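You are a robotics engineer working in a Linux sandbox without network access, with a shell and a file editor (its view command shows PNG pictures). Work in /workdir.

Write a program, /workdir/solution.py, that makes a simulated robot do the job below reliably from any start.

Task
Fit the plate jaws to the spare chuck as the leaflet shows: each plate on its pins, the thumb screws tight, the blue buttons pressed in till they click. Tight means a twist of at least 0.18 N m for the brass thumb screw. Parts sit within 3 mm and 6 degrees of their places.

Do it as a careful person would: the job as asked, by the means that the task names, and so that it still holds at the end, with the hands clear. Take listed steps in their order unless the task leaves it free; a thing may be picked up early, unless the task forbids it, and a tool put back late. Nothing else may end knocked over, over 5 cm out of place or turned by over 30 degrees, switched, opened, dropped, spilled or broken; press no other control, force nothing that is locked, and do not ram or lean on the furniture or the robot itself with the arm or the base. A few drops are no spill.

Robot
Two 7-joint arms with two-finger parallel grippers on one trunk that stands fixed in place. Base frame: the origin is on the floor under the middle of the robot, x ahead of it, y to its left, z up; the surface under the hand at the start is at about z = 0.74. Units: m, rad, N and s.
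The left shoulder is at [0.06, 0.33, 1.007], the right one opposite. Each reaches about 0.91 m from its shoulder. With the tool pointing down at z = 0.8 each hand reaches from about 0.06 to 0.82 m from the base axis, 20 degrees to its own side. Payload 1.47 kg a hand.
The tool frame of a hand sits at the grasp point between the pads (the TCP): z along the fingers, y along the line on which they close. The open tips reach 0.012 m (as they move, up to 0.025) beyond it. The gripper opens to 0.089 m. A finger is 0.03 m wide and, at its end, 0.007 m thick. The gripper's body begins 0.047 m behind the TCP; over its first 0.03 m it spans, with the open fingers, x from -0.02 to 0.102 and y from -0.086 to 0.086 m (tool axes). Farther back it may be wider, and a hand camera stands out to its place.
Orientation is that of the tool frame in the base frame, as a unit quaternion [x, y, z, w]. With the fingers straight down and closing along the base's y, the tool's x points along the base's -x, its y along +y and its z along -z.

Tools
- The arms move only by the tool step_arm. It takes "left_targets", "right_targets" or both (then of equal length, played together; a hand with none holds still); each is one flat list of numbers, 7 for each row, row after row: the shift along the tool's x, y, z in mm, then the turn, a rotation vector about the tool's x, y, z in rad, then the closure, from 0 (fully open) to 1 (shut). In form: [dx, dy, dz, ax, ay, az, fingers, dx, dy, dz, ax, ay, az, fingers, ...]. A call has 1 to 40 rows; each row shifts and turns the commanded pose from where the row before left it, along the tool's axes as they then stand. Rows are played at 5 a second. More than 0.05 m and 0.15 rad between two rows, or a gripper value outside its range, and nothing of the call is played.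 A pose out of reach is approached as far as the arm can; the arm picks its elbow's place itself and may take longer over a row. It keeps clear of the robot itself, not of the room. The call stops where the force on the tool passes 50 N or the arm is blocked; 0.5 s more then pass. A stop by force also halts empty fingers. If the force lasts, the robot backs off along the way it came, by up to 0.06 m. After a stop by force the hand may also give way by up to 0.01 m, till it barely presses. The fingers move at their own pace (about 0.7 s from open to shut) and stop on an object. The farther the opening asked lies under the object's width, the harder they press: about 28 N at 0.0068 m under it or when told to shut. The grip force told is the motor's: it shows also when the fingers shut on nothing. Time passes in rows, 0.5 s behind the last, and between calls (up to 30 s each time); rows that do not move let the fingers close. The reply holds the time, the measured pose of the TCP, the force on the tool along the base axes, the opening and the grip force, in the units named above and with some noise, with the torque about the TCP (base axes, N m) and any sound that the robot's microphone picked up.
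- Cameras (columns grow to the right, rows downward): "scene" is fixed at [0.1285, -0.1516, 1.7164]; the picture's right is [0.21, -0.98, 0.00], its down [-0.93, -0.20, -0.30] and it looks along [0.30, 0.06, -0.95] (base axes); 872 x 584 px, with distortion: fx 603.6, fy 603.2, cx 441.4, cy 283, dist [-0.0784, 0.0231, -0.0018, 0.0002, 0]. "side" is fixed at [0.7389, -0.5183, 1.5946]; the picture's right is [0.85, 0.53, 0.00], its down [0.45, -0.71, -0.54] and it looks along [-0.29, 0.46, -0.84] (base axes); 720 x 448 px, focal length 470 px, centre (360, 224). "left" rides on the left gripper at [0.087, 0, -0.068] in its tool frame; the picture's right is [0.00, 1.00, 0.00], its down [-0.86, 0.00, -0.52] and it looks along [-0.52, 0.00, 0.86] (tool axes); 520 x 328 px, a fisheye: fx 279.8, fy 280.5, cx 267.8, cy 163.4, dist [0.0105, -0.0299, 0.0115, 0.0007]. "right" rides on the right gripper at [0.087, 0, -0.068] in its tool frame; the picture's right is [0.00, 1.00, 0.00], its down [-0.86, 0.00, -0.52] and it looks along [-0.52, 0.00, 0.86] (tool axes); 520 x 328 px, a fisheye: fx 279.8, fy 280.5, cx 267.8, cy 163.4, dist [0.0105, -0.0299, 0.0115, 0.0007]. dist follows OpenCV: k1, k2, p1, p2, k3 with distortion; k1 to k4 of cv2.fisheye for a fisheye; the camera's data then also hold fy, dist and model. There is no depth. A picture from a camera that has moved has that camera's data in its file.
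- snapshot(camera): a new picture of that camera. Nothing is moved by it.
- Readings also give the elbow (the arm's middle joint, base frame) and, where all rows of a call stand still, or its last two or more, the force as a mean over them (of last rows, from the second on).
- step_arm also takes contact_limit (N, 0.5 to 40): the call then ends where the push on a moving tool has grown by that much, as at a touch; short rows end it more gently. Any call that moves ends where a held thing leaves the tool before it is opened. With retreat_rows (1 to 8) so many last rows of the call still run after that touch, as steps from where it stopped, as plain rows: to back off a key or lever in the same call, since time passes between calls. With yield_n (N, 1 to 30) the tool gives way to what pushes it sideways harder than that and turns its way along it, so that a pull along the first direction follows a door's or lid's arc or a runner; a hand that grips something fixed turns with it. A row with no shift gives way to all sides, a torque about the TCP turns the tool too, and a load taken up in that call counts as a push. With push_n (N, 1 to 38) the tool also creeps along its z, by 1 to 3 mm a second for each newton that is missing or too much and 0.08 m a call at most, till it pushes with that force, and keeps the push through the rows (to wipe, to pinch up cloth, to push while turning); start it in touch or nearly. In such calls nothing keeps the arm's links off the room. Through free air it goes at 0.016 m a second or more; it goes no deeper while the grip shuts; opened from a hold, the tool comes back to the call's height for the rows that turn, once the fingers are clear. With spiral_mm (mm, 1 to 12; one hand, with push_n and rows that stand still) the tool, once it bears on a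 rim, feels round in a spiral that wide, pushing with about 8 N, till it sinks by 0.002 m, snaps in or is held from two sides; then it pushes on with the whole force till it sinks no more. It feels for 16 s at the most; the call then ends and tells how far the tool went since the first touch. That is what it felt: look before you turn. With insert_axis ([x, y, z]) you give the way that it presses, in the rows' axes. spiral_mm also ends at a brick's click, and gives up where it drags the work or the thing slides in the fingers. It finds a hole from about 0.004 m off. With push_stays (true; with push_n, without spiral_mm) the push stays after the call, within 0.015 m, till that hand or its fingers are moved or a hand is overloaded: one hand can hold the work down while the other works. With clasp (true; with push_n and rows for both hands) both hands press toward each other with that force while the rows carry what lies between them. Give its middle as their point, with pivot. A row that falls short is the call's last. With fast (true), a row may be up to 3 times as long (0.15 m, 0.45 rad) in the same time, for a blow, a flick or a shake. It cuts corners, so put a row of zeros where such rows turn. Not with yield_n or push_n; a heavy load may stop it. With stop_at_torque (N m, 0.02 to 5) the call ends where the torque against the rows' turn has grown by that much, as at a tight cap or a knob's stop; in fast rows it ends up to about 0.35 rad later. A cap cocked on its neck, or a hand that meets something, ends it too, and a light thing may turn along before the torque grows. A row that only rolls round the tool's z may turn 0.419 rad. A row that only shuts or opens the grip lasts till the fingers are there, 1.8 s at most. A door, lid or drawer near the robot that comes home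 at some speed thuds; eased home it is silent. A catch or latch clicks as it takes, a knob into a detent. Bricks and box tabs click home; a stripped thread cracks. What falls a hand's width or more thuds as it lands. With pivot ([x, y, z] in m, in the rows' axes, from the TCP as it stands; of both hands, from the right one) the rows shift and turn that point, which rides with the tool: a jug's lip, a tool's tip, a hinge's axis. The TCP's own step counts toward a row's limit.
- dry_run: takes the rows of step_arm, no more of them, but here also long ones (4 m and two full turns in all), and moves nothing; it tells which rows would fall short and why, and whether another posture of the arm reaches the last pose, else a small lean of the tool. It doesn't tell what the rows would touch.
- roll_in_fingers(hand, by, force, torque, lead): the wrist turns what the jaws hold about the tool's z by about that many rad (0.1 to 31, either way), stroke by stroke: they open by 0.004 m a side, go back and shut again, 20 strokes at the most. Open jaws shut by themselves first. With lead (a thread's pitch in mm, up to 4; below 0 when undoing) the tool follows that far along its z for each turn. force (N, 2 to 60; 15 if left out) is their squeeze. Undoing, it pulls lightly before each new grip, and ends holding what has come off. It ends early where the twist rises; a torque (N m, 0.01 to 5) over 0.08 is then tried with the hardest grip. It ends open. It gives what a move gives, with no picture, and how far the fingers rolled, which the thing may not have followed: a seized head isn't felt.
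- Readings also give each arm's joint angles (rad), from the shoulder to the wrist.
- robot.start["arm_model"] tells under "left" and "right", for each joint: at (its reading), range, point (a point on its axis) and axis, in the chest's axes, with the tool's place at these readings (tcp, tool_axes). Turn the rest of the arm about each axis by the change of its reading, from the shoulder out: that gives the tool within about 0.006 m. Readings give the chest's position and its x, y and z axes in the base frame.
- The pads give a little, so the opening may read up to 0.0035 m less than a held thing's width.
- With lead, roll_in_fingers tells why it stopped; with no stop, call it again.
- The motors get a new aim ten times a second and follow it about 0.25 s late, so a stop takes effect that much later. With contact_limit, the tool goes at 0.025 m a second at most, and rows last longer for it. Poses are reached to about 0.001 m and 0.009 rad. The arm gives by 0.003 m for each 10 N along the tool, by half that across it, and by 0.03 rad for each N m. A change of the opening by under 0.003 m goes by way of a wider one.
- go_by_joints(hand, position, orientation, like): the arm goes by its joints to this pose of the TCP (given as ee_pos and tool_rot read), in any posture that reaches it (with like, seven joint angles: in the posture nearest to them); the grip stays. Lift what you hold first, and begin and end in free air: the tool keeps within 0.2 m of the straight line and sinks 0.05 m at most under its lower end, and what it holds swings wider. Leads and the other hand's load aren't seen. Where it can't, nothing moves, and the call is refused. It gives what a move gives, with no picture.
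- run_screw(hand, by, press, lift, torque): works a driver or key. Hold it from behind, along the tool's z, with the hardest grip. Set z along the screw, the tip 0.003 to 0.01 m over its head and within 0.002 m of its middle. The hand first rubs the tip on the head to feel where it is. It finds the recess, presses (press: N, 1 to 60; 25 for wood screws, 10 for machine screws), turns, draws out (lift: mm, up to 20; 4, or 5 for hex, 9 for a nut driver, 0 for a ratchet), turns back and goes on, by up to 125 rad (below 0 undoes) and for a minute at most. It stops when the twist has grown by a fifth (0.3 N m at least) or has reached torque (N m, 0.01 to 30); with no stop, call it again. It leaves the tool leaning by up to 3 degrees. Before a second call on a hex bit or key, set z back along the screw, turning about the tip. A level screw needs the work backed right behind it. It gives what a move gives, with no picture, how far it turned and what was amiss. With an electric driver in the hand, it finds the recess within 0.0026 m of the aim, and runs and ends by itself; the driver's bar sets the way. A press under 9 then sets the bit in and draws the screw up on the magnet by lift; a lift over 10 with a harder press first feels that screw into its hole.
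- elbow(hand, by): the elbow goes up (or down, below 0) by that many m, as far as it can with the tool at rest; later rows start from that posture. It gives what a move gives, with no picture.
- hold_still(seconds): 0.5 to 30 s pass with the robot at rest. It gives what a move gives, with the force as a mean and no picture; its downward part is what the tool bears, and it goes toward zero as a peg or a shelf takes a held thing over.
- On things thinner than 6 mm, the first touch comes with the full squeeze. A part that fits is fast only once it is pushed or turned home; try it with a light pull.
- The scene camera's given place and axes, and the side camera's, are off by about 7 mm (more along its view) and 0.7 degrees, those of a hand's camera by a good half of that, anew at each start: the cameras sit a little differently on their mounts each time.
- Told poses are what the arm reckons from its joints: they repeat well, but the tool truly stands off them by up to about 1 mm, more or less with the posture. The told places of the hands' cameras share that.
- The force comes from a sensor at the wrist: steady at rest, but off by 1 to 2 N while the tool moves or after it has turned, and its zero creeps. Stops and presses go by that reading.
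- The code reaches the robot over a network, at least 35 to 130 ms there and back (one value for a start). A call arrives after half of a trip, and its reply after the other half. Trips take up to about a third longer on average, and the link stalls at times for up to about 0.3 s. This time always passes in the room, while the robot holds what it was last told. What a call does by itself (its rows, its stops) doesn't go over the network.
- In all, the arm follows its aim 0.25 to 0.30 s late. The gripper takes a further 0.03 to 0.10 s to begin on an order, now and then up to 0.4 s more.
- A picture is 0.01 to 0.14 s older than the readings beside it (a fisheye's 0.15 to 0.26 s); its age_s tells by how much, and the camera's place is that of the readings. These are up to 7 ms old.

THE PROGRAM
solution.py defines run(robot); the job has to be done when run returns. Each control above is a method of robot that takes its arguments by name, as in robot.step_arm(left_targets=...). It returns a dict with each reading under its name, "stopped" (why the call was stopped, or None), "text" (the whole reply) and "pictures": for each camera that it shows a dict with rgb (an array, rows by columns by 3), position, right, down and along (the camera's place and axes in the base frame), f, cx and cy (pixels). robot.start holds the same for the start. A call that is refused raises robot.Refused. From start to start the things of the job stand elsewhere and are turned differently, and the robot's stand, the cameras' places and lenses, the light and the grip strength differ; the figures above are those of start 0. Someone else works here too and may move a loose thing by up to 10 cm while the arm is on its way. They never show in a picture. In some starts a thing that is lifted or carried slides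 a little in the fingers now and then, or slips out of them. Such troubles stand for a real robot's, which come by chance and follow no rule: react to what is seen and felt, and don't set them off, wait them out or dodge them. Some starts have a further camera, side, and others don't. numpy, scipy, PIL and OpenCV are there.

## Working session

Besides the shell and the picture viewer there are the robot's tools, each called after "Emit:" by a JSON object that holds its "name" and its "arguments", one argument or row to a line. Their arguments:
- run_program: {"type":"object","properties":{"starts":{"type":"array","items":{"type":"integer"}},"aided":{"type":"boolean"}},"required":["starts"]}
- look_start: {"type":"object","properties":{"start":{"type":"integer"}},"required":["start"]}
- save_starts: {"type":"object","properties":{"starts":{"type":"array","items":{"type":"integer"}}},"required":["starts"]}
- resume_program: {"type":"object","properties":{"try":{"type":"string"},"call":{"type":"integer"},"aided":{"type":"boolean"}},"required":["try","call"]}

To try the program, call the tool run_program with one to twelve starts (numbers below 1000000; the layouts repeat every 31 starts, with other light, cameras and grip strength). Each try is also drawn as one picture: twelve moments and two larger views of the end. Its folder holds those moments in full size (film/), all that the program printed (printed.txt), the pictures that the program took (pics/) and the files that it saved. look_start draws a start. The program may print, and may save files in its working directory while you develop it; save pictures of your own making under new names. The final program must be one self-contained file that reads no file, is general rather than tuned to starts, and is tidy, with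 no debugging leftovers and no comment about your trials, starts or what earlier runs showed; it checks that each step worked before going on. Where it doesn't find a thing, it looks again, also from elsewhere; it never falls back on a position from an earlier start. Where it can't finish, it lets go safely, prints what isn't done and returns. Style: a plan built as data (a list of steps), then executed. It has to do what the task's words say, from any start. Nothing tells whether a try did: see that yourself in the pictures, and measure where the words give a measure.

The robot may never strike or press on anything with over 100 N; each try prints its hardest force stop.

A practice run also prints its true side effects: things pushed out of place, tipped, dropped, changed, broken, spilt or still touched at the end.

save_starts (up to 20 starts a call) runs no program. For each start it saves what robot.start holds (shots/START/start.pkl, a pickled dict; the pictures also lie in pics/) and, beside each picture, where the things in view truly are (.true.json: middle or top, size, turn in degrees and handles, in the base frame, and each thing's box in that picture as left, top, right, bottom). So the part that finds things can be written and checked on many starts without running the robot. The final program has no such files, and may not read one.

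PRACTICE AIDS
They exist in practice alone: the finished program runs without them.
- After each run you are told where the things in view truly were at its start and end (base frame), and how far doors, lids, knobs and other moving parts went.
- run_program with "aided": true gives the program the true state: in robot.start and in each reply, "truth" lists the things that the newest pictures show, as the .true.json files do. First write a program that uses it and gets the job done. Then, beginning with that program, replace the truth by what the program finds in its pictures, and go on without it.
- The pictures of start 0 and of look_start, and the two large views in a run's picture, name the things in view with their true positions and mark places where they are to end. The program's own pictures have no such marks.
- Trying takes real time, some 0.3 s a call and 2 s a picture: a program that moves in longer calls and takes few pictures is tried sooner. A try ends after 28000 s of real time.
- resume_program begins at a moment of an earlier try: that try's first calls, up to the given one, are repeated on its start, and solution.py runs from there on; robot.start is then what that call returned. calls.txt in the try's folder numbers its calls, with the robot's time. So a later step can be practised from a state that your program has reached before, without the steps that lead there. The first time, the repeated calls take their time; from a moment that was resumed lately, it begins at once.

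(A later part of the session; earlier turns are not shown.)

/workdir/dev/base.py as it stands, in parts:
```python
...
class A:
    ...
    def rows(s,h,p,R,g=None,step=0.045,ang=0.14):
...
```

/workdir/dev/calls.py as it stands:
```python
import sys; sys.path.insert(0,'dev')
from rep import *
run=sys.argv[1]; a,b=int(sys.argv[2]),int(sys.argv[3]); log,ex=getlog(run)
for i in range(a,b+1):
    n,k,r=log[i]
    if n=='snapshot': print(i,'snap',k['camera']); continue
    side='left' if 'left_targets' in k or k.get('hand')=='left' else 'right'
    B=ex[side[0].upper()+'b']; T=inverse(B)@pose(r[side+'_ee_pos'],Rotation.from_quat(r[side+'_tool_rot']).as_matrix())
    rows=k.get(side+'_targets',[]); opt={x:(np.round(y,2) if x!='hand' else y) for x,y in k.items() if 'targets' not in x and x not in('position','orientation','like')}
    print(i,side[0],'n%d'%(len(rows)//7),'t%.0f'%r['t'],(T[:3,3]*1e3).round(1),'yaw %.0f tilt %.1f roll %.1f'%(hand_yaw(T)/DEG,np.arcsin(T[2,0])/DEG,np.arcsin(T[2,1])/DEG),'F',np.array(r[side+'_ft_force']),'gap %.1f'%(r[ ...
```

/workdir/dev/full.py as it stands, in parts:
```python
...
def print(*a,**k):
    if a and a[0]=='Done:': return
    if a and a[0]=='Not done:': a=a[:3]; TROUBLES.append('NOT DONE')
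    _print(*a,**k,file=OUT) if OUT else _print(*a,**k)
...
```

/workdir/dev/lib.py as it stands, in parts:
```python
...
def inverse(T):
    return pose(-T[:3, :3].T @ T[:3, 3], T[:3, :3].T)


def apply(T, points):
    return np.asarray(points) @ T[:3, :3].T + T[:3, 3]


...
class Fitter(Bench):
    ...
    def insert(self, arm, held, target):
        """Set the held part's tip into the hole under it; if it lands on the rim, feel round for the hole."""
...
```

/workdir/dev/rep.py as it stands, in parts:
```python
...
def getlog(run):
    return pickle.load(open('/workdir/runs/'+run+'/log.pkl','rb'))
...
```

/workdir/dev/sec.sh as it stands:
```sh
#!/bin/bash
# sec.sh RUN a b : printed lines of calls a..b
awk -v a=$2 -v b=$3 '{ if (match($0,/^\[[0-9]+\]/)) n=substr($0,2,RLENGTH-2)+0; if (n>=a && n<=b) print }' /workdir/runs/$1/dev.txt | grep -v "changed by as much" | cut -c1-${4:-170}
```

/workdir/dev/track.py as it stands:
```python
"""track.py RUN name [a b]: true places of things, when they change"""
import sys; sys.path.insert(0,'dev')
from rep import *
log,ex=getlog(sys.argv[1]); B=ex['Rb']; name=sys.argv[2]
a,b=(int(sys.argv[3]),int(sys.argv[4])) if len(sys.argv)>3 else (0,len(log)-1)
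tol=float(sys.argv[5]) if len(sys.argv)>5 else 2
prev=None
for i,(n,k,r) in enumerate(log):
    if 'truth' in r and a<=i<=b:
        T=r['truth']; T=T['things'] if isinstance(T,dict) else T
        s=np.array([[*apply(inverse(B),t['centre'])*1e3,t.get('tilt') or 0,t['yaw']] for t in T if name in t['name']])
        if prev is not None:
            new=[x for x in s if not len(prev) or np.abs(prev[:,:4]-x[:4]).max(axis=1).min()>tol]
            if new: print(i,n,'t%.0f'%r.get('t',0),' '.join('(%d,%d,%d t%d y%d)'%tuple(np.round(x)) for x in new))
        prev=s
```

```bash
cd /workdir && dev/sec.sh 040_start66 612 652 200 | head -60; python3 dev/calls.py 040_start66 614 638 150
```

```text
[614]     chuck [1.37 0.1 ] yaw -0.85
[614]     confirm bu ok share 0.93 shift [-0.72  0.21 -0.14] ang 1.4
[614] OK set button 2 into the left plate t 1204
[614]   carry bu[ -99.6 -239.1   33.6] lean 0 h -180 | right w20 risk 4.9 bend 0 x -10 d 3.5 yaw 30 tilt 0 roll 0 -> bu[-73.1  37.2  90.8] lean 0 h -180 t 1203.8
[616]       straighten right 0.6 -> 0.0  3.0s
[618]     confirm bu ok share 0.93 shift [-0.31  0.02 -0.02] ang 2.2
[619]     feel 5N left 1.0 F [-0.  -0.1  0. ] gap 29.3
[620]     grasp gap 19.9 force 24.1 stray 0.2
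[621]     feel 10N left 1.1 F [-0.3 -0.  -0.5] gap 19.9
[623]     in hand share 0.89 shift [-0.62  0.33 -0.41] ang 0.2 tip [-0.56  0.33 -0.41]
[625]     feel 3N left 8.0 F [ 0.8 -0.1  1.8] gap 19.6
[627]     feel 6N left 7.6 F [ 0.4 -0.4 -0.4] gap 19.6
[628]        HEARD thud
[630]     chuck NOT LOCATED
[630]     confirm bu NO share 0.00 shift [0. 0. 0.] ang 0.0
[636]   stock: 3 views, 0 plates, 2 screws, 3 buttons, 2.1s
        new bu[-42.4 -16.3  91.1] lean 0 h -180
        new bu[15.3 27.3 90.7] lean 9 h -87
        new th[-10.8 -86.9  91.6] lean 180 h 0
        new th[ -1.5 -10.9  94.4] lean 43 h 13
[636] TROUBLE set button 1 into the near plate: the button does not show where it should be t 1259
[639]     chuck NOT LOCATED
[639]     confirm bu NO share 0.38 shift [-1.23  0.18  0.01] ang 1.4
[639]     confirm th NO share 0.00 shift [0.82 0.55 0.01] ang 2.3
[639]     confirm bu NO share 0.00 shift [0. 0. 0.] ang 0.0
[639]     confirm bu NO share 0.00 shift [0. 0. 0.] ang 0.0
[639]     confirm bu NO share 0.00 shift [0. 0. 0.] ang 0.0
[639]     confirm bu NO share 0.00 shift [0. 0. 0.] ang 0.0
[639]     confirm th NO share 0.38 shift [-0.39  0.07 -0.01] ang 3.3
[639]     confirm th NO share 0.00 shift [0. 0. 0.] ang 0.0
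[639]     confirm bu NO share 0.00 shift [ 1.23 -0.41 -0.  ] ang 4.6
[639]     confirm th NO share 0.31 shift [-0.13  1.45 -0.  ] ang 1.7
[641]     chuck NOT LOCATED
[641]     confirm bu NO share 0.00 shift [-0.76  0.34  0.  ] ang 1.9
[641]     confirm th NO share 0.00 shift [-0.62  1.04 -0.  ] ang 3.8
[641]     confirm th NO share 0.00 shift [0.27 0.42 0.  ] ang 2.3
[641]     confirm bu NO share 0.00 shift [0. 0. 0.] ang 0.0
[641]     confirm bu NO share 0.00 shift [0. 0. 0.] ang 0.0
[641]     confirm th NO share 0.37 shift [ 0.1   0.25 -0.03] ang 4.5
[641]     confirm th NO share 0.00 shift [0. 0. 0.] ang 0.0
[641]     confirm bu NO share 0.28 shift [-1.29 -0.62 -0.  ] ang 12.5
[641]     confirm bu NO share 0.00 shift [0. 0. 0.] ang 0.0
[641]     confirm bu NO share 0.00 shift [0. 0. 0.] ang 0.0
[643]     chuck NOT LOCATED
[643]     confirm bu NO share 0.34 shift [-0.73  0.24  0.01] ang 3.7
[643]     confirm th NO share 0.38 shift [0.13 1.58 0.01] ang 6.0
[643]     confirm bu NO share 0.00 shift [0. 0. 0.] ang 0.0
[643]     confirm bu NO share 0.00 shift [0. 0. 0.] ang 0.0
[643]     confirm bu NO share 0.00 shift [0. 0. 0.] ang 0.0
[643]     confirm th NO share 0.26 shift [-1.84 -0.95  0.01] ang 4.9
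[643]     confirm th NO share 0.00 shift [0. 0. 0.] ang 0.0
[643]     confirm bu NO share 0.00 shift [ 0.25 -0.59  0.  ] ang 2.1
[643]     confirm bu NO share 0.00 shift [ 1.51 -0.62  0.01] ang 9.3
[643]     confirm th NO share 0.00 shift [0. 0. 0.] ang 0.0
[646]     chuck NOT LOCATED
[646]     confirm bu NO share 0.35 shift [-1.16  1.04  0.  ] ang 11.3
[646]     confirm th NO share 0.33 shift [0.62 1.96 0.01] ang 0.5
[646]     confirm th NO share 0.23 shift [1.94 2.39 0.  ] ang 0.6
[646]     confirm bu NO share 0.00 shift [0. 0. 0.] ang 0.0
[646]     confirm bu NO share 0.00 shift [0. 0. 0.] ang 0.0
614 snap right
615 r n2 t1205 [-40.8  73.1 187.8] yaw 15 tilt 1.3 roll -0.4 F [-0.1 -0.1 -0.1] gap 29.3   
616 r n0 t1207 [-41.2  73.4 187.8] yaw 15 tilt 0.9 roll -0.3 F [-0.2 -0.3  0.3] gap 29.3 {'hand': 'right'}  
617 r n9 t1209 [ -89.8 -233.9  103.7] yaw 30 tilt 0.4 roll 0.1 F [-0.2 -0.1  0.1] gap 29.3   
618 snap right
619 r n11 t1212 [ -90.9 -233.2   54.9] yaw 30 tilt 0.1 roll -0.1 F [ 0.  -0.1  0. ] gap 29.3 {'contact_limit': np.int64(5)}  
620 r n1 t1213 [ -91.  -233.2   54.9] yaw 30 tilt 0.1 roll -0.1 F [0.  0.1 0.2] gap 19.9   
621 r n6 t1215 [ -91.8 -232.6   74.6] yaw 30 tilt 0.1 roll -0.1 F [-0.3  0.  -0.5] gap 19.9 {'contact_limit': np.int64(10)}  
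622 r n15 t1219 [-70.4  48.3 140.6] yaw 75 tilt -0.1 roll -0.3 F [-0.1  0.  -0.4] gap 19.9   
623 snap right
624 r n3 t1220 [-70.5  47.8 125.7] yaw 75 tilt -0.2 roll -0.3 F [-0.3  0.  -0.3] gap 19.9   
625 r n4 t1221 [-69.1  48.6 119.5] yaw 75 tilt 0.1 roll 0.0 F [ 0.8 -0.1  1.8] gap 19.6 {'contact_limit': np.int64(3)} row 4 (right hand): the force on the tool changed by as much as was asked; the commanded pose now lies on the row's line, as far along as the tool got 
626 r n2 t1243 [-69.1  45.1  41.2] yaw 80 tilt -0.5 roll 0.2 F [-0.6  9.1  1.5] gap 19.6 {'push_n': np.int64(8), 'spiral_mm': np.float64(3.5), 'insert_axis': array([0., 0., 1.])}  
627 r n21 t1248 [-67.8  41.5 136.5] yaw 74 tilt -0.5 roll -0.1 F [ 0.4 -0.4 -0.4] gap 19.6 {'contact_limit': np.int64(6)}  
628 r n1 t1249 [-67.8  41.4 136.3] yaw 74 tilt -0.5 roll -0.1 F [ 0.1 -0.1 -0.1] gap 29.3   thud
629 r n5 t1250 [-66.   35.3 183.3] yaw 73 tilt -0.8 roll -0.3 F [ 0.  -0.1 -0.2] gap 29.3   
630 snap right
631 r n4 t1252 [-73.   45.4 166.5] yaw 90 tilt 12.0 roll 0.0 F [ 0.2 -0.8 -0.1] gap 88.8   
632 snap right
633 r n15 t1256 [-63.8  38.2 167.2] yaw 0 tilt 11.9 roll -0.2 F [ 0.8 -0.4  0. ] gap 88.8   
634 snap right
635 r n15 t1259 [-72.5  28.  167.2] yaw -90 tilt 11.8 roll 0.2 F [ 0.1  0.1 -0.2] gap 88.8   
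636 snap right
637 r n1 t1262 [-72.6  28.  167.3] yaw -90 tilt 11.8 roll 0.2 F [ 0.1  0.  -0.2] gap 88.8   
638 r n15 t1266 [ -8.1   0.2 177.4] yaw -0 tilt 20.1 roll 0.1 F [ 0.8 -0.7 -0.7] gap 88.8   
```

```bash
cd /workdir && cat > /tmp/t.py <<'E'
import sys; sys.path.insert(0,'dev')
from rep import *
log,ex=getlog('040_start66'); B=ex['Rb']
for i in (622,624,625,626):
    n,k,r=log[i]; T=r['truth']; T=T['things'] if isinstance(T,dict) else T
    print(i,r['t'],r['text'][:600].replace('\n',' | '))
    print('   ',' '.join('%s(%d,%d,%d t%d)'%(t['name'][:2],*np.round(apply(inverse(B),t['centre'])*1e3),t.get('tilt') or 0) for t in T))
print(log[625][1])
E
python3 /tmp/t.py | cut -c1-900; dev/sec.sh 040_start66 60 200 160 | grep -v "feel\|straighten\|elbow"
```

```text
622 1218.7 t: 1218.7 | left_ee_pos: [0.3376, 0.4848, 1.0302] | left_tool_rot: [1.0, -0.003, -0.001, -0.002] | left_ft_force: [-1.4, 0.2, -0.3] | left_ft_torque: [-0.02, -0.21, -0.01] | left_finger_gap: 0.0883 | left_gripper_force: 0.2 | left_joint angles: [0.258, -0.686, -0.574, 2.349, -0.36, 1.408, -0.148] | left_elbow: [-0.079, 0.3959, 1.262] | right_ee_pos: [0.3644, 0.0834, 0.8809] | right_tool_rot: [0.793, 0.609, -0.002, -0.003] | right_ft_force: [-0.1, 0.0, -0.4] | right_ft_torque: [0.0, -0.02, 0.0] | right_finger_gap: 0.0199 | right_gripper_force: 24.0 | right_joint angles: [0.902, 0.241, 0.033, 1.997, -0.002, 0.908, -0.374] | ri
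    al(-67,1,77 t0) al(68,0,77 t0) al(1,68,77 t0) al(0,-67,77 t0) br(0,-54,82 t0) br(1,54,82 t0) br(-54,1,82 t0) br(54,-1,82 t0) bl(12,-274,26 t0) bl(36,-75,87 t0) bl(75,-37,87 t0) bl(-35,76,87 t0) bl(-36,-74,87 t0) bl(-74,38,117 t1) bl(37,74,87 t0) bl(76,35,87 t0)
624 1220.1 t: 1220.1 | left_ee_pos: [0.3377, 0.4846, 1.0302] | left_tool_rot: [1.0, -0.003, -0.001, -0.002] | left_ft_force: [-1.5, 0.3, -0.5] | left_ft_torque: [-0.03, -0.21, -0.01] | left_finger_gap: 0.0883 | left_gripper_force: 0.0 | left_joint angles: [0.258, -0.686, -0.574, 2.349, -0.36, 1.408, -0.148] | left_elbow: [-0.079, 0.3959, 1.262] | right_ee_pos: [0.3643, 0.083, 0.866] | right_tool_rot: [0.793, 0.609, -0.003, -0.002] | right_ft_force: [-0.3, 0.0, -0.3] | right_ft_torque: [0.0, -0.05, 0.0] | right_finger_gap: 0.0199 | right_gripper_force: 24.6 | right_joint angles: [0.901, 0.264, 0.035, 2.014, -0.003, 0.867, -0.372] | righ
    al(-67,1,77 t0) al(68,0,77 t0) al(1,68,77 t0) al(0,-67,77 t0) br(0,-54,82 t0) br(1,54,82 t0) br(-54,1,82 t0) br(54,-1,82 t0) bl(12,-274,26 t0) bl(36,-75,87 t0) bl(75,-37,87 t0) bl(-35,76,87 t0) bl(-36,-74,87 t0) bl(-74,38,102 t1) bl(37,74,87 t0) bl(76,35,87 t0)
625 1221.4 t: 1221.4 | left_ee_pos: [0.3376, 0.4845, 1.0302] | left_tool_rot: [1.0, -0.003, -0.001, -0.002] | left_ft_force: [-1.8, -0.2, 0.3] | left_ft_torque: [0.03, -0.26, -0.01] | left_finger_gap: 0.0883 | left_gripper_force: 0.1 | left_joint angles: [0.258, -0.686, -0.574, 2.349, -0.36, 1.408, -0.148] | left_elbow: [-0.079, 0.3959, 1.262] | right_ee_pos: [0.3657, 0.0838, 0.8598] | right_tool_rot: [0.794, 0.608, 0.001, -0.002] | right_ft_force: [0.8, -0.1, 1.8] | right_ft_torque: [0.01, 0.09, -0.02] | right_finger_gap: 0.0196 | right_gripper_force: 24.5 | right_joint angles: [0.901, 0.274, 0.035, 2.018, -0.01, 0.846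, -0.367] | righ
    al(48,-7,92 t9) al(-19,-122,77 t9) al(73,-98,93 t9) al(-43,-30,76 t9) br(-32,-37,83 t9) br(60,-92,96 t9) br(41,-18,96 t9) br(-13,-111,84 t9) bl(12,-274,26 t3) bl(-69,-58,82 t9) bl(-55,-109,82 t9) bl(95,-72,108 t9) bl(-33,4,90 t9) bl(-70,43,97 t23) bl(59,-133,100 t9) bl(6,-147,91 t9)
626 1242.8 t: 1242.8 | left_ee_pos: [0.3377, 0.4848, 1.0301] | left_tool_rot: [1.0, -0.003, -0.001, -0.002] | left_ft_force: [-1.7, 0.3, -0.3] | left_mean force: [-1.66, 0.5, -0.32] | left_ft_torque: [-0.05, -0.23, -0.01] | left_finger_gap: 0.0883 | left_gripper_force: 0.0 | left_joint angles: [0.258, -0.686, -0.572, 2.349, -0.36, 1.408, -0.148] | left_elbow: [-0.079, 0.3959, 1.262] | right_ee_pos: [0.3655, 0.0804, 0.7815] | right_tool_rot: [0.768, 0.64, -0.002, 0.003] | right_ft_force: [-0.6, 9.1, 1.5] | right_mean force: [-0.88, -0.16, 5.71] | right_ft_torque: [-0.32, -0.11, 0.45] | right_finger_gap: 0.0196 | right_gripper_force: 23.
    al(85,-14,77 t0) al(-22,-94,77 t0) al(73,-108,77 t0) al(-9,-1,77 t0) br(-1,-11,82 t0) br(64,-97,82 t0) br(75,-22,82 t0) br(-11,-87,82 t0) bl(11,-276,26 t0) bl(-43,-17,87 t0) bl(-50,-70,87 t0) bl(106,-92,87 t0) bl(15,27,87 t0) bl(-70,42,23 t45) bl(48,-135,87 t0) bl(-7,-128,87 t0)
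{'right_targets': [0.020003868361706534, 0.025011835900923263, 4.676304996213965, -0.0007604389445960743, 8.885242589008466e-05, 2.239474093790906e-06, 1.0, 0.019588418466665036, 0.021455739571851762, 4.676324423027345, -0.0007604390136518493, 8.885183481793794e-05, 2.2394764678902115e-06, 1.0, 0.019172961767649488, 0.017899630119555532, 4.676341108717175, -0.0007604390827086819, 8.885124374425896e-05, 2.2394783857587964e-06, 1.0, 0.0, 0.0, 0.0, 0.0, 0.0, 0.0, 1.0], 'contact_limit': 3}
[61]   stock: 3 views, 4 plates, 4 screws, 8 buttons, 0.6s
        new bu[ -72.9 -248.2   34.1] lean 86 h 91
[61]   carry bu[ -72.9 -248.2   34.1] lean 86 h 91 | right w20 risk 14.8 bend 40 x -4 d -3.5 yaw 91 tilt 46 roll 0 -> bu[ -99.6 -239.1   36.8] lean 0 h -180 t 1
[69]     confirm bu ok share 0.87 shift [ 0.07 -0.11 -0.09] ang 4.7
[71]     grasp gap 19.9 force 24.0 stray 0.3
[78]     in hand share 0.56 shift [-0.14  0.22  0.4 ] ang 0.7 tip [-0.29  0.22  0.53]
[83]     confirm bu ok share 0.92 shift [-1.37 -1.12 -0.08] ang 3.6
[83]   carry bu[  66.4 -100.    28.7] lean 0 h -180 | right w20 risk 8.7 bend 0 x -10 d 5.5 yaw 75 tilt 0 roll 0 -> bu[ -47.6 -187.1   36.8] lean 0 h -180 t 148
[85]     confirm bu NO share 0.00 shift [0. 0. 0.] ang 0.0
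[93]   stock: 3 views, 4 plates, 4 screws, 8 buttons, 0.7s
        new bu[ 88.  -45.1  21.6] lean 83 h -112
[93] TROUBLE stand awkward screws and buttons in the racks: the button does not show where it should be t 164
[96]     chuck NOT LOCATED
[96]   inspect True
[96] OK look again t 169
[96]   carry bu[ 88.  -45.1  21.6] lean 83 h -112 | right w20 risk 20.6 bend -100 x 0 d 3.5 yaw 67 tilt 16 roll 0 -> bu[-110.  -161.    35.6] lean 90 h 0 t 169.
[98]     confirm bu ok share 0.84 shift [ 0.26 -0.72  0.04] ang 5.0
[100]     grasp gap 19.9 force 23.5 stray 0.2
[113]   stock: 3 views, 4 plates, 4 screws, 8 buttons, 0.6s
        new bu[-109.3 -160.2   34.3] lean 83 h 0
[113]   carry bu[-109.3 -160.2   34.3] lean 83 h 0 | left w20 risk 14.0 bend 30 x -6 d -1.5 yaw 0 tilt 53 roll 0 -> bu[ -47.6 -187.1   36.8] lean 0 h -180 t 63.
[121]     confirm bu ok share 0.92 shift [-0.04 -0.12  0.  ] ang 0.9
[123]     grasp gap 19.9 force 24.2 stray 0.3
[126]     in hand share 0.76 shift [ 0.13  0.2  -0.11] ang 0.7 tip [-0.06  0.2  -0.  ]
[131]     confirm bu ok share 0.94 shift [-1.07 -0.1   0.12] ang 4.8
[131]   carry bu[-45.7 -98.1  28.6] lean 0 h -180 | right w20 risk 9.2 bend -10 x -10 d 5.5 yaw 90 tilt 10 roll 0 -> bu[ -47.6 -135.1   36.8] lean 0 h -180 t 21
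[134]     confirm bu ok share 0.80 shift [ 0.33 -0.49 -0.06] ang 2.0
[136]     grasp gap 19.6 force 24.2 stray 0.5
[139]     in hand share 0.88 shift [-0.51  0.25  0.26] ang 0.1 tip [-0.54  0.25  0.25]
[144]     confirm bu ok share 0.94 shift [ 0.06  0.49 -0.06] ang 1.3
[144]   carry bu[-91.8 -49.1  28.5] lean 0 h -180 | right w20 risk 8.7 bend 0 x -10 d 5.5 yaw 45 tilt 0 roll 0 -> bu[ -99.6 -187.1   36.8] lean 0 h -180 t 261.4
[146]     confirm bu ok share 0.97 shift [ 0.06 -0.54 -0.08] ang 2.5
[148]     grasp gap 19.9 force 24.3 stray 0.3
[150]       row 9 (right hand): the held thing left the tool 
[150] TROUBLE stand awkward screws and buttons in the racks: the right arm was stopped in row 9 (right hand): the held thing left the tool; the commanded pose i
[161]   stock: 3 views, 4 plates, 4 screws, 8 buttons, 0.5s
        new bu[-43.4 -49.   23. ] lean 68 h -140
[161] OK look again t 288
[161]   carry bu[-43.4 -49.   23. ] lean 68 h -140 | left w20 risk 23.3 bend 80 x -14 d 3.5 yaw -140 tilt -11 roll 0 -> bu[-110.  -161.    35.6] lean 90 h 0 t 2
[166]     confirm bu NO share 0.92 shift [-0.93 -0.63 -0.09] ang 15.1
[172]   stock: 3 views, 4 plates, 4 screws, 8 buttons, 0.7s
        new bu[-45.  -50.2  22.8] lean 107 h -131
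[172] TROUBLE stand awkward screws and buttons in the racks: the button does not show where it should be t 318
[175]     chuck NOT LOCATED
[175]   inspect True
[175] OK look again t 324
[175]   carry bu[-45.  -50.2  22.8] lean 107 h -131 | left w20 risk 27.9 bend 120 x -4 d -1.5 yaw -127 tilt -11 roll -14 -> bu[-110.  -161.    35.6] lean 90 h 0
[177]     confirm bu ok share 0.82 shift [0.77 0.74 0.07] ang 10.9
[179]     grasp gap 16.3 force 24.4 stray 0.3
[190]   stock: 3 views, 4 plates, 4 screws, 8 buttons, 0.5s
        new bu[-114.1 -160.6   34.5] lean 82 h 0
[190]   carry bu[-114.1 -160.6   34.5] lean 82 h 0 | left w20 risk 13.1 bend -60 x -10 d 2.0 yaw -179 tilt -22 roll 0 -> bu[ -99.6 -187.1   36.8] lean 0 h -180 
[192]     confirm bu ok share 0.82 shift [ 0.67 -0.19 -0.05] ang 9.9
[194]     grasp gap 19.9 force 24.0 stray 0.3
[200]     in hand share 0.77 shift [-0.13 -0.01 -0.45] ang 0.8 tip [-0.25 -0.01 -0.67]
```

```bash
cd /workdir && python3 dev/track.py 040_start66 button 0 330 3 | head -70
```

```text
51 step_arm t92 (-156,-249,30 t86 y-105)
52 step_arm t97 (-74,-245,65 t92 y0)
53 step_arm t99 (-73,-244,36 t92 y0)
54 step_arm t100 (-73,-244,34 t86 y1)
72 step_arm t133 (-73,-243,54 t86 y1)
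73 step_arm t138 (-95,-234,85 t12 y-34)
75 step_arm t140 (-99,-239,88 t2 y-34)
77 step_arm t142 (-99,-237,61 t1 y-34)
79 step_arm t144 (-99,-238,44 t1 y-34)
80 step_arm t145 (-100,-238,32 t1 y-34)
84 step_arm t152 (86,-49,21 t86 y-17)
101 step_arm t181 (86,-48,41 t85 y-13)
102 step_arm t186 (-107,-160,63 t92 y88)
103 step_arm t188 (-107,-160,35 t92 y88)
104 step_arm t189 (-106,-160,34 t86 y98)
124 step_arm t229 (-105,-160,55 t86 y98)
125 step_arm t233 (-47,-187,61 t2 y136)
127 step_arm t234 (-47,-187,43 t3 y136)
128 step_arm t236 (-48,-187,32 t3 y136)
137 step_arm t253 (-46,-98,45 t1 y-168)
138 step_arm t256 (-48,-134,62 t1 y132)
140 step_arm t257 (-48,-134,44 t1 y132)
141 step_arm t259 (-48,-134,34 t1 y132)
142 step_arm t260 (-48,-134,30 t0 y132)
149 step_arm t269 (-91,-49,45 t1 y111)
150 step_arm t272 (-47,-51,21 t86 y133)
180 step_arm t337 (-46,-52,41 t86 y143)
181 step_arm t342 (-107,-160,60 t68 y-87)
182 step_arm t344 (-107,-161,35 t68 y-87)
183 step_arm t345 (-110,-160,34 t86 y-90)
195 step_arm t370 (-110,-158,55 t85 y-90)
196 step_arm t377 (-107,-186,81 t30 y98)
197 step_arm t379 (-100,-186,85 t3 y99)
199 step_arm t381 (-100,-186,60 t3 y99)
201 step_arm t382 (-100,-186,44 t3 y99)
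202 step_arm t384 (-100,-186,33 t3 y99)
```

```bash
cd /workdir && cat src/f_plates.py; sed -n 128,160p src/b_view.py; cat > /tmp/t.py <<'E'
import sys,glob,re; sys.path.insert(0,'dev')
from rep import *
for run in sorted(glob.glob('runs/039*')+glob.glob('runs/040*')):
    run=run[5:]; log,ex=getlog(run); out=[]
    B=ex['Rb']
    for i,(n,k,r) in enumerate(log):
        if n=='step_arm' and k.get('contact_limit')==3:
            side='left' if 'left_targets' in k else 'right'; rows=np.array(k[side+'_targets']).reshape(-1,7)
            z=r[side+'_ee_pos'][2]-0.74
            if 0.1<z<0.13 and 0.018<r[side+'_finger_gap']<0.021 and abs(rows[0,2])>3:
                z0=log[i-1][2][side+'_ee_pos'][2]-0.74
                s='%.0f%s%s'%((z0-z)*1e3,'s' if r['stopped'] else '','!' if 'snap' in str(r.get('heard')) else '')
                if 'spiral_mm' in log[i+1][1]: s+='+sp%.0f%s'%(log[i+1][2]['t']-r['t'],'!' if 'snap' in str(log[i+1][2].get('heard')) else '')
                out.append(s)
    print(run,' '.join(out))
E
python3 /tmp/t.py
```

```text
# ---------------------------------------------------------------- finding plates

def fit_plate(views, guess, within=4 * MM, firm=0.0):
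    """The pose of the plate whose holes show near this guess, or None; firm holds its height and tilt."""
    for within in (within, 1.5 * MM):
        matches = [(view, *view.match(holes_of(guess), within, guess[:3, :3])) for view in views]
        matches = [match for match in matches if len(match[1]) >= 2]
        shown = {hole for _, kept, _ in matches for hole in kept}
        if len(shown) < 3 or not shown & {3, 4}:
            return None

        def misses(x):
            holes = holes_of(guess @ nudge(x))[:, :3]
            return np.concatenate([(view.project(holes[kept]) - pixels).ravel() for view, kept, pixels in matches]
                                  + [x[2:5] * (firm + np.array([0, 0.01, 0.01]))])

        fit = least_squares(misses, np.zeros(6), loss="soft_l1", f_scale=0.3)
        guess = guess @ nudge(fit.x)
    return guess if np.quantile(np.abs(fit.fun), 0.7) < 1.0 else None


def plate_guesses(view):
    """Level poses that put a plate's holes on dots of the picture."""
    guesses = []
    for height in in_mm(12, 22, 30, 42, 60, 82):
        dots = view.hit(view.dots(), height)
        tree = cKDTree(dots)
        for i, j in tree.query_pairs(29 * MM):
            middle, along = (dots[i] + dots[j]) / 2, dots[j] - dots[i]
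            if np.linalg.norm(along) > 22 * MM and tree.query(middle)[0] < 2 * MM:
                for side in (-1, 1):
                    guess = pose(middle, turn((np.arctan2(along[1], along[0]) + side * np.pi / 2) * UP))
                    misses = tree.query(holes_of(guess)[:, :3])[0]
                    if misses[3:].min() < 7 * MM:
                        guesses.append((np.minimum(misses, 7 * MM).sum(), guess, view))
    return guesses


def find_plates(views, ground):
    found = []
    for _, guess, view in sorted((guess for view in views for guess in plate_guesses(view)), key=lambda g: g[0]):
        sight = unit(guess[:3, 3] - view.eye)
        if all(np.linalg.norm(np.cross(sight, plate[:3, 3] - view.eye)) > 15 * MM for plate in found):
            plate = fit_plate([view], guess, 7 * MM)
            if plate is not None and plate[2, 2] > 0.7 and -10 * MM < plate[2, 3] < 120 * MM:
                better = fit_plate(views, plate, 5 * MM)
                plate = plate if better is None else better
                if np.quantile(apply(plate, PLATE_OUTLINE)[:, 2] - ground.height(apply(plate, PLATE_OUTLINE)), 0.15) > 3 * MM:
                    found.append(plate)
    return found


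def shows_top(view, plate):
    """Whether this face of a plate has the two dark grooves; its underside has none."""
    angles, aside = np.linspace(-35, 35, 30)[:, None] * DEG, np.linspace(-3, 3, 25) * MM
    depths = []
    for radii in np.add.outer(PLATE_GROOVES, aside):
        points = np.stack(np.broadcast_arrays(radii * np.cos(angles) - JAW_RADIUS, radii * np.sin(angles), 0), axis=-1)
        pixels = view.project(apply(plate, points))
        gray = sample(view.gray, pixels)[view.inside(pixels).all(axis=1) & (sample(view.fingers(), pixels).max(axis=1) == 0)]
        depths += list(1 - gray[:, 8:17].min(axis=1) / (np.minimum(gray[:, :6].max(axis=1), gray[:, -6:].max(axis=1)) + 1))
    return np.median(depths or 0) > 0.055


def register(view, holes):
    """Correct a view's poses by the known holes that it shows; gives how many those are."""
    for within in (3 * MM, 1.5 * MM):
        kept, pixels = view.match(holes, within)
        if len(kept) < 2:
            return 0

        def change(x):
            about = pose(view.tool[:3, 3])
            return about @ nudge(x) @ inverse(about)

        def misses(x):
            return np.r_[(view.project(holes[kept, :3], change(x) @ view.camera) - pixels).ravel(), x[:3] * 0.15, x[3:] * 0.06]

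        correction = change(least_squares(misses, np.zeros(6), loss="soft_l1", f_scale=0.3).x)
        view.camera, view.tool = correction @ view.camera, correction @ view.tool
    return len(kept)


                fit = np.linalg.lstsq(terms * trust[:, None], edge * trust, rcond=None)[0]
                miss = terms @ fit - edge
                trust = 1 / np.sqrt(1 + (miss / (0.15 * MM)) ** 2)
            centre = centre + R[:, :2] @ fit[:2]
        pixel_size = np.linalg.norm(centre - self.eye) / self.focal[0]
        clean = (np.quantile(np.abs(miss), 0.7) < 0.12 * MM + 0.2 * pixel_size
                 and -0.4 * MM - 0.6 * pixel_size < fit[2] - radius < 0.4 * MM + 0.3 * pixel_size
                 and np.median(gray[:, 2] / (gray[:, -1] + 1)) < 0.85)
        return self.project(centre) if clean else None

    def match(self, holes, within, R=np.eye(3)):
        """The holes that show within this distance of their places, and their pixels."""
        kept, pixels = [], []
        for index, hole in enumerate(holes):
            centre, sight = hole[:3], hole[:3] - self.eye
            if -np.dot(unit(sight), R[:, 2]) < 0.45 or not self.inside(self.project(centre)):
                continue
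            starts = [centre]
            if len(self.dots()):
                rays = self.ray(self.dots())
                places = self.eye + rays * (sight @ R[:, 2] / np.minimum(rays @ R[:, 2], -1e-3))[:, None]
                nearest = places[np.linalg.norm(places - centre, axis=1).argmin()]
                if np.linalg.norm(nearest - centre) < within:
                    starts.insert(0, nearest)
            for start in starts:
                pixel = self.rim(start, hole[3], R)
                if pixel is not None and np.linalg.norm(np.cross(self.ray(pixel), sight)) < within:
                    kept.append(index)
                    pixels.append(pixel)
                    break
        return np.array(kept, int), np.array(pixels).reshape(-1, 2)


039_start37 13 13! 13s 13! 7s+sp2! 13 7s+sp2! 13!
039_start44 13 8s+sp2! 8s+sp3! 6s+sp4! 14! 14! 6s+sp2! 7s+sp3!
039_start47 6s+sp2! 8s+sp2! 14! 13s! 6s+sp2! 14s! 6s+sp2!
039_start56 13 5s+sp2! 7s+sp2! 14s! 6s+sp2! 5s+sp2! 13s! 14!
039_start60 6s+sp2! 7s+sp3! 13 13! 15! 7s+sp2! 14 7s+sp3!
039_start69 6s+sp2! 14! 7s+sp2! 14s! 13! 13s 6s+sp3! 14
040_start32 6s+sp2! 7s+sp2! 7s+sp2! 13 7s+sp2! 13! 8s+sp2! 14s!
040_start33 14s! 6s+sp3! 13 6s+sp2! 9s+sp2! 8s+sp5! 7s+sp10! 7s+sp2!
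040_start34 15! 13s! 13 7s+sp2! 8s+sp2! 7s+sp3! 6s+sp2! 7s+sp2!
040_start43 6s+sp3! 7s+sp2! 7s+sp2! 7s+sp2! 14! 13! 13 6s+sp2!
040_start47 6s+sp2! 14 6s+sp3! 7s+sp3! 8s+sp2! 13! 13 5s+sp3!
040_start66 13 13 13! 7s+sp3! 8s+sp2! 8s+sp5! 6s+sp21
```

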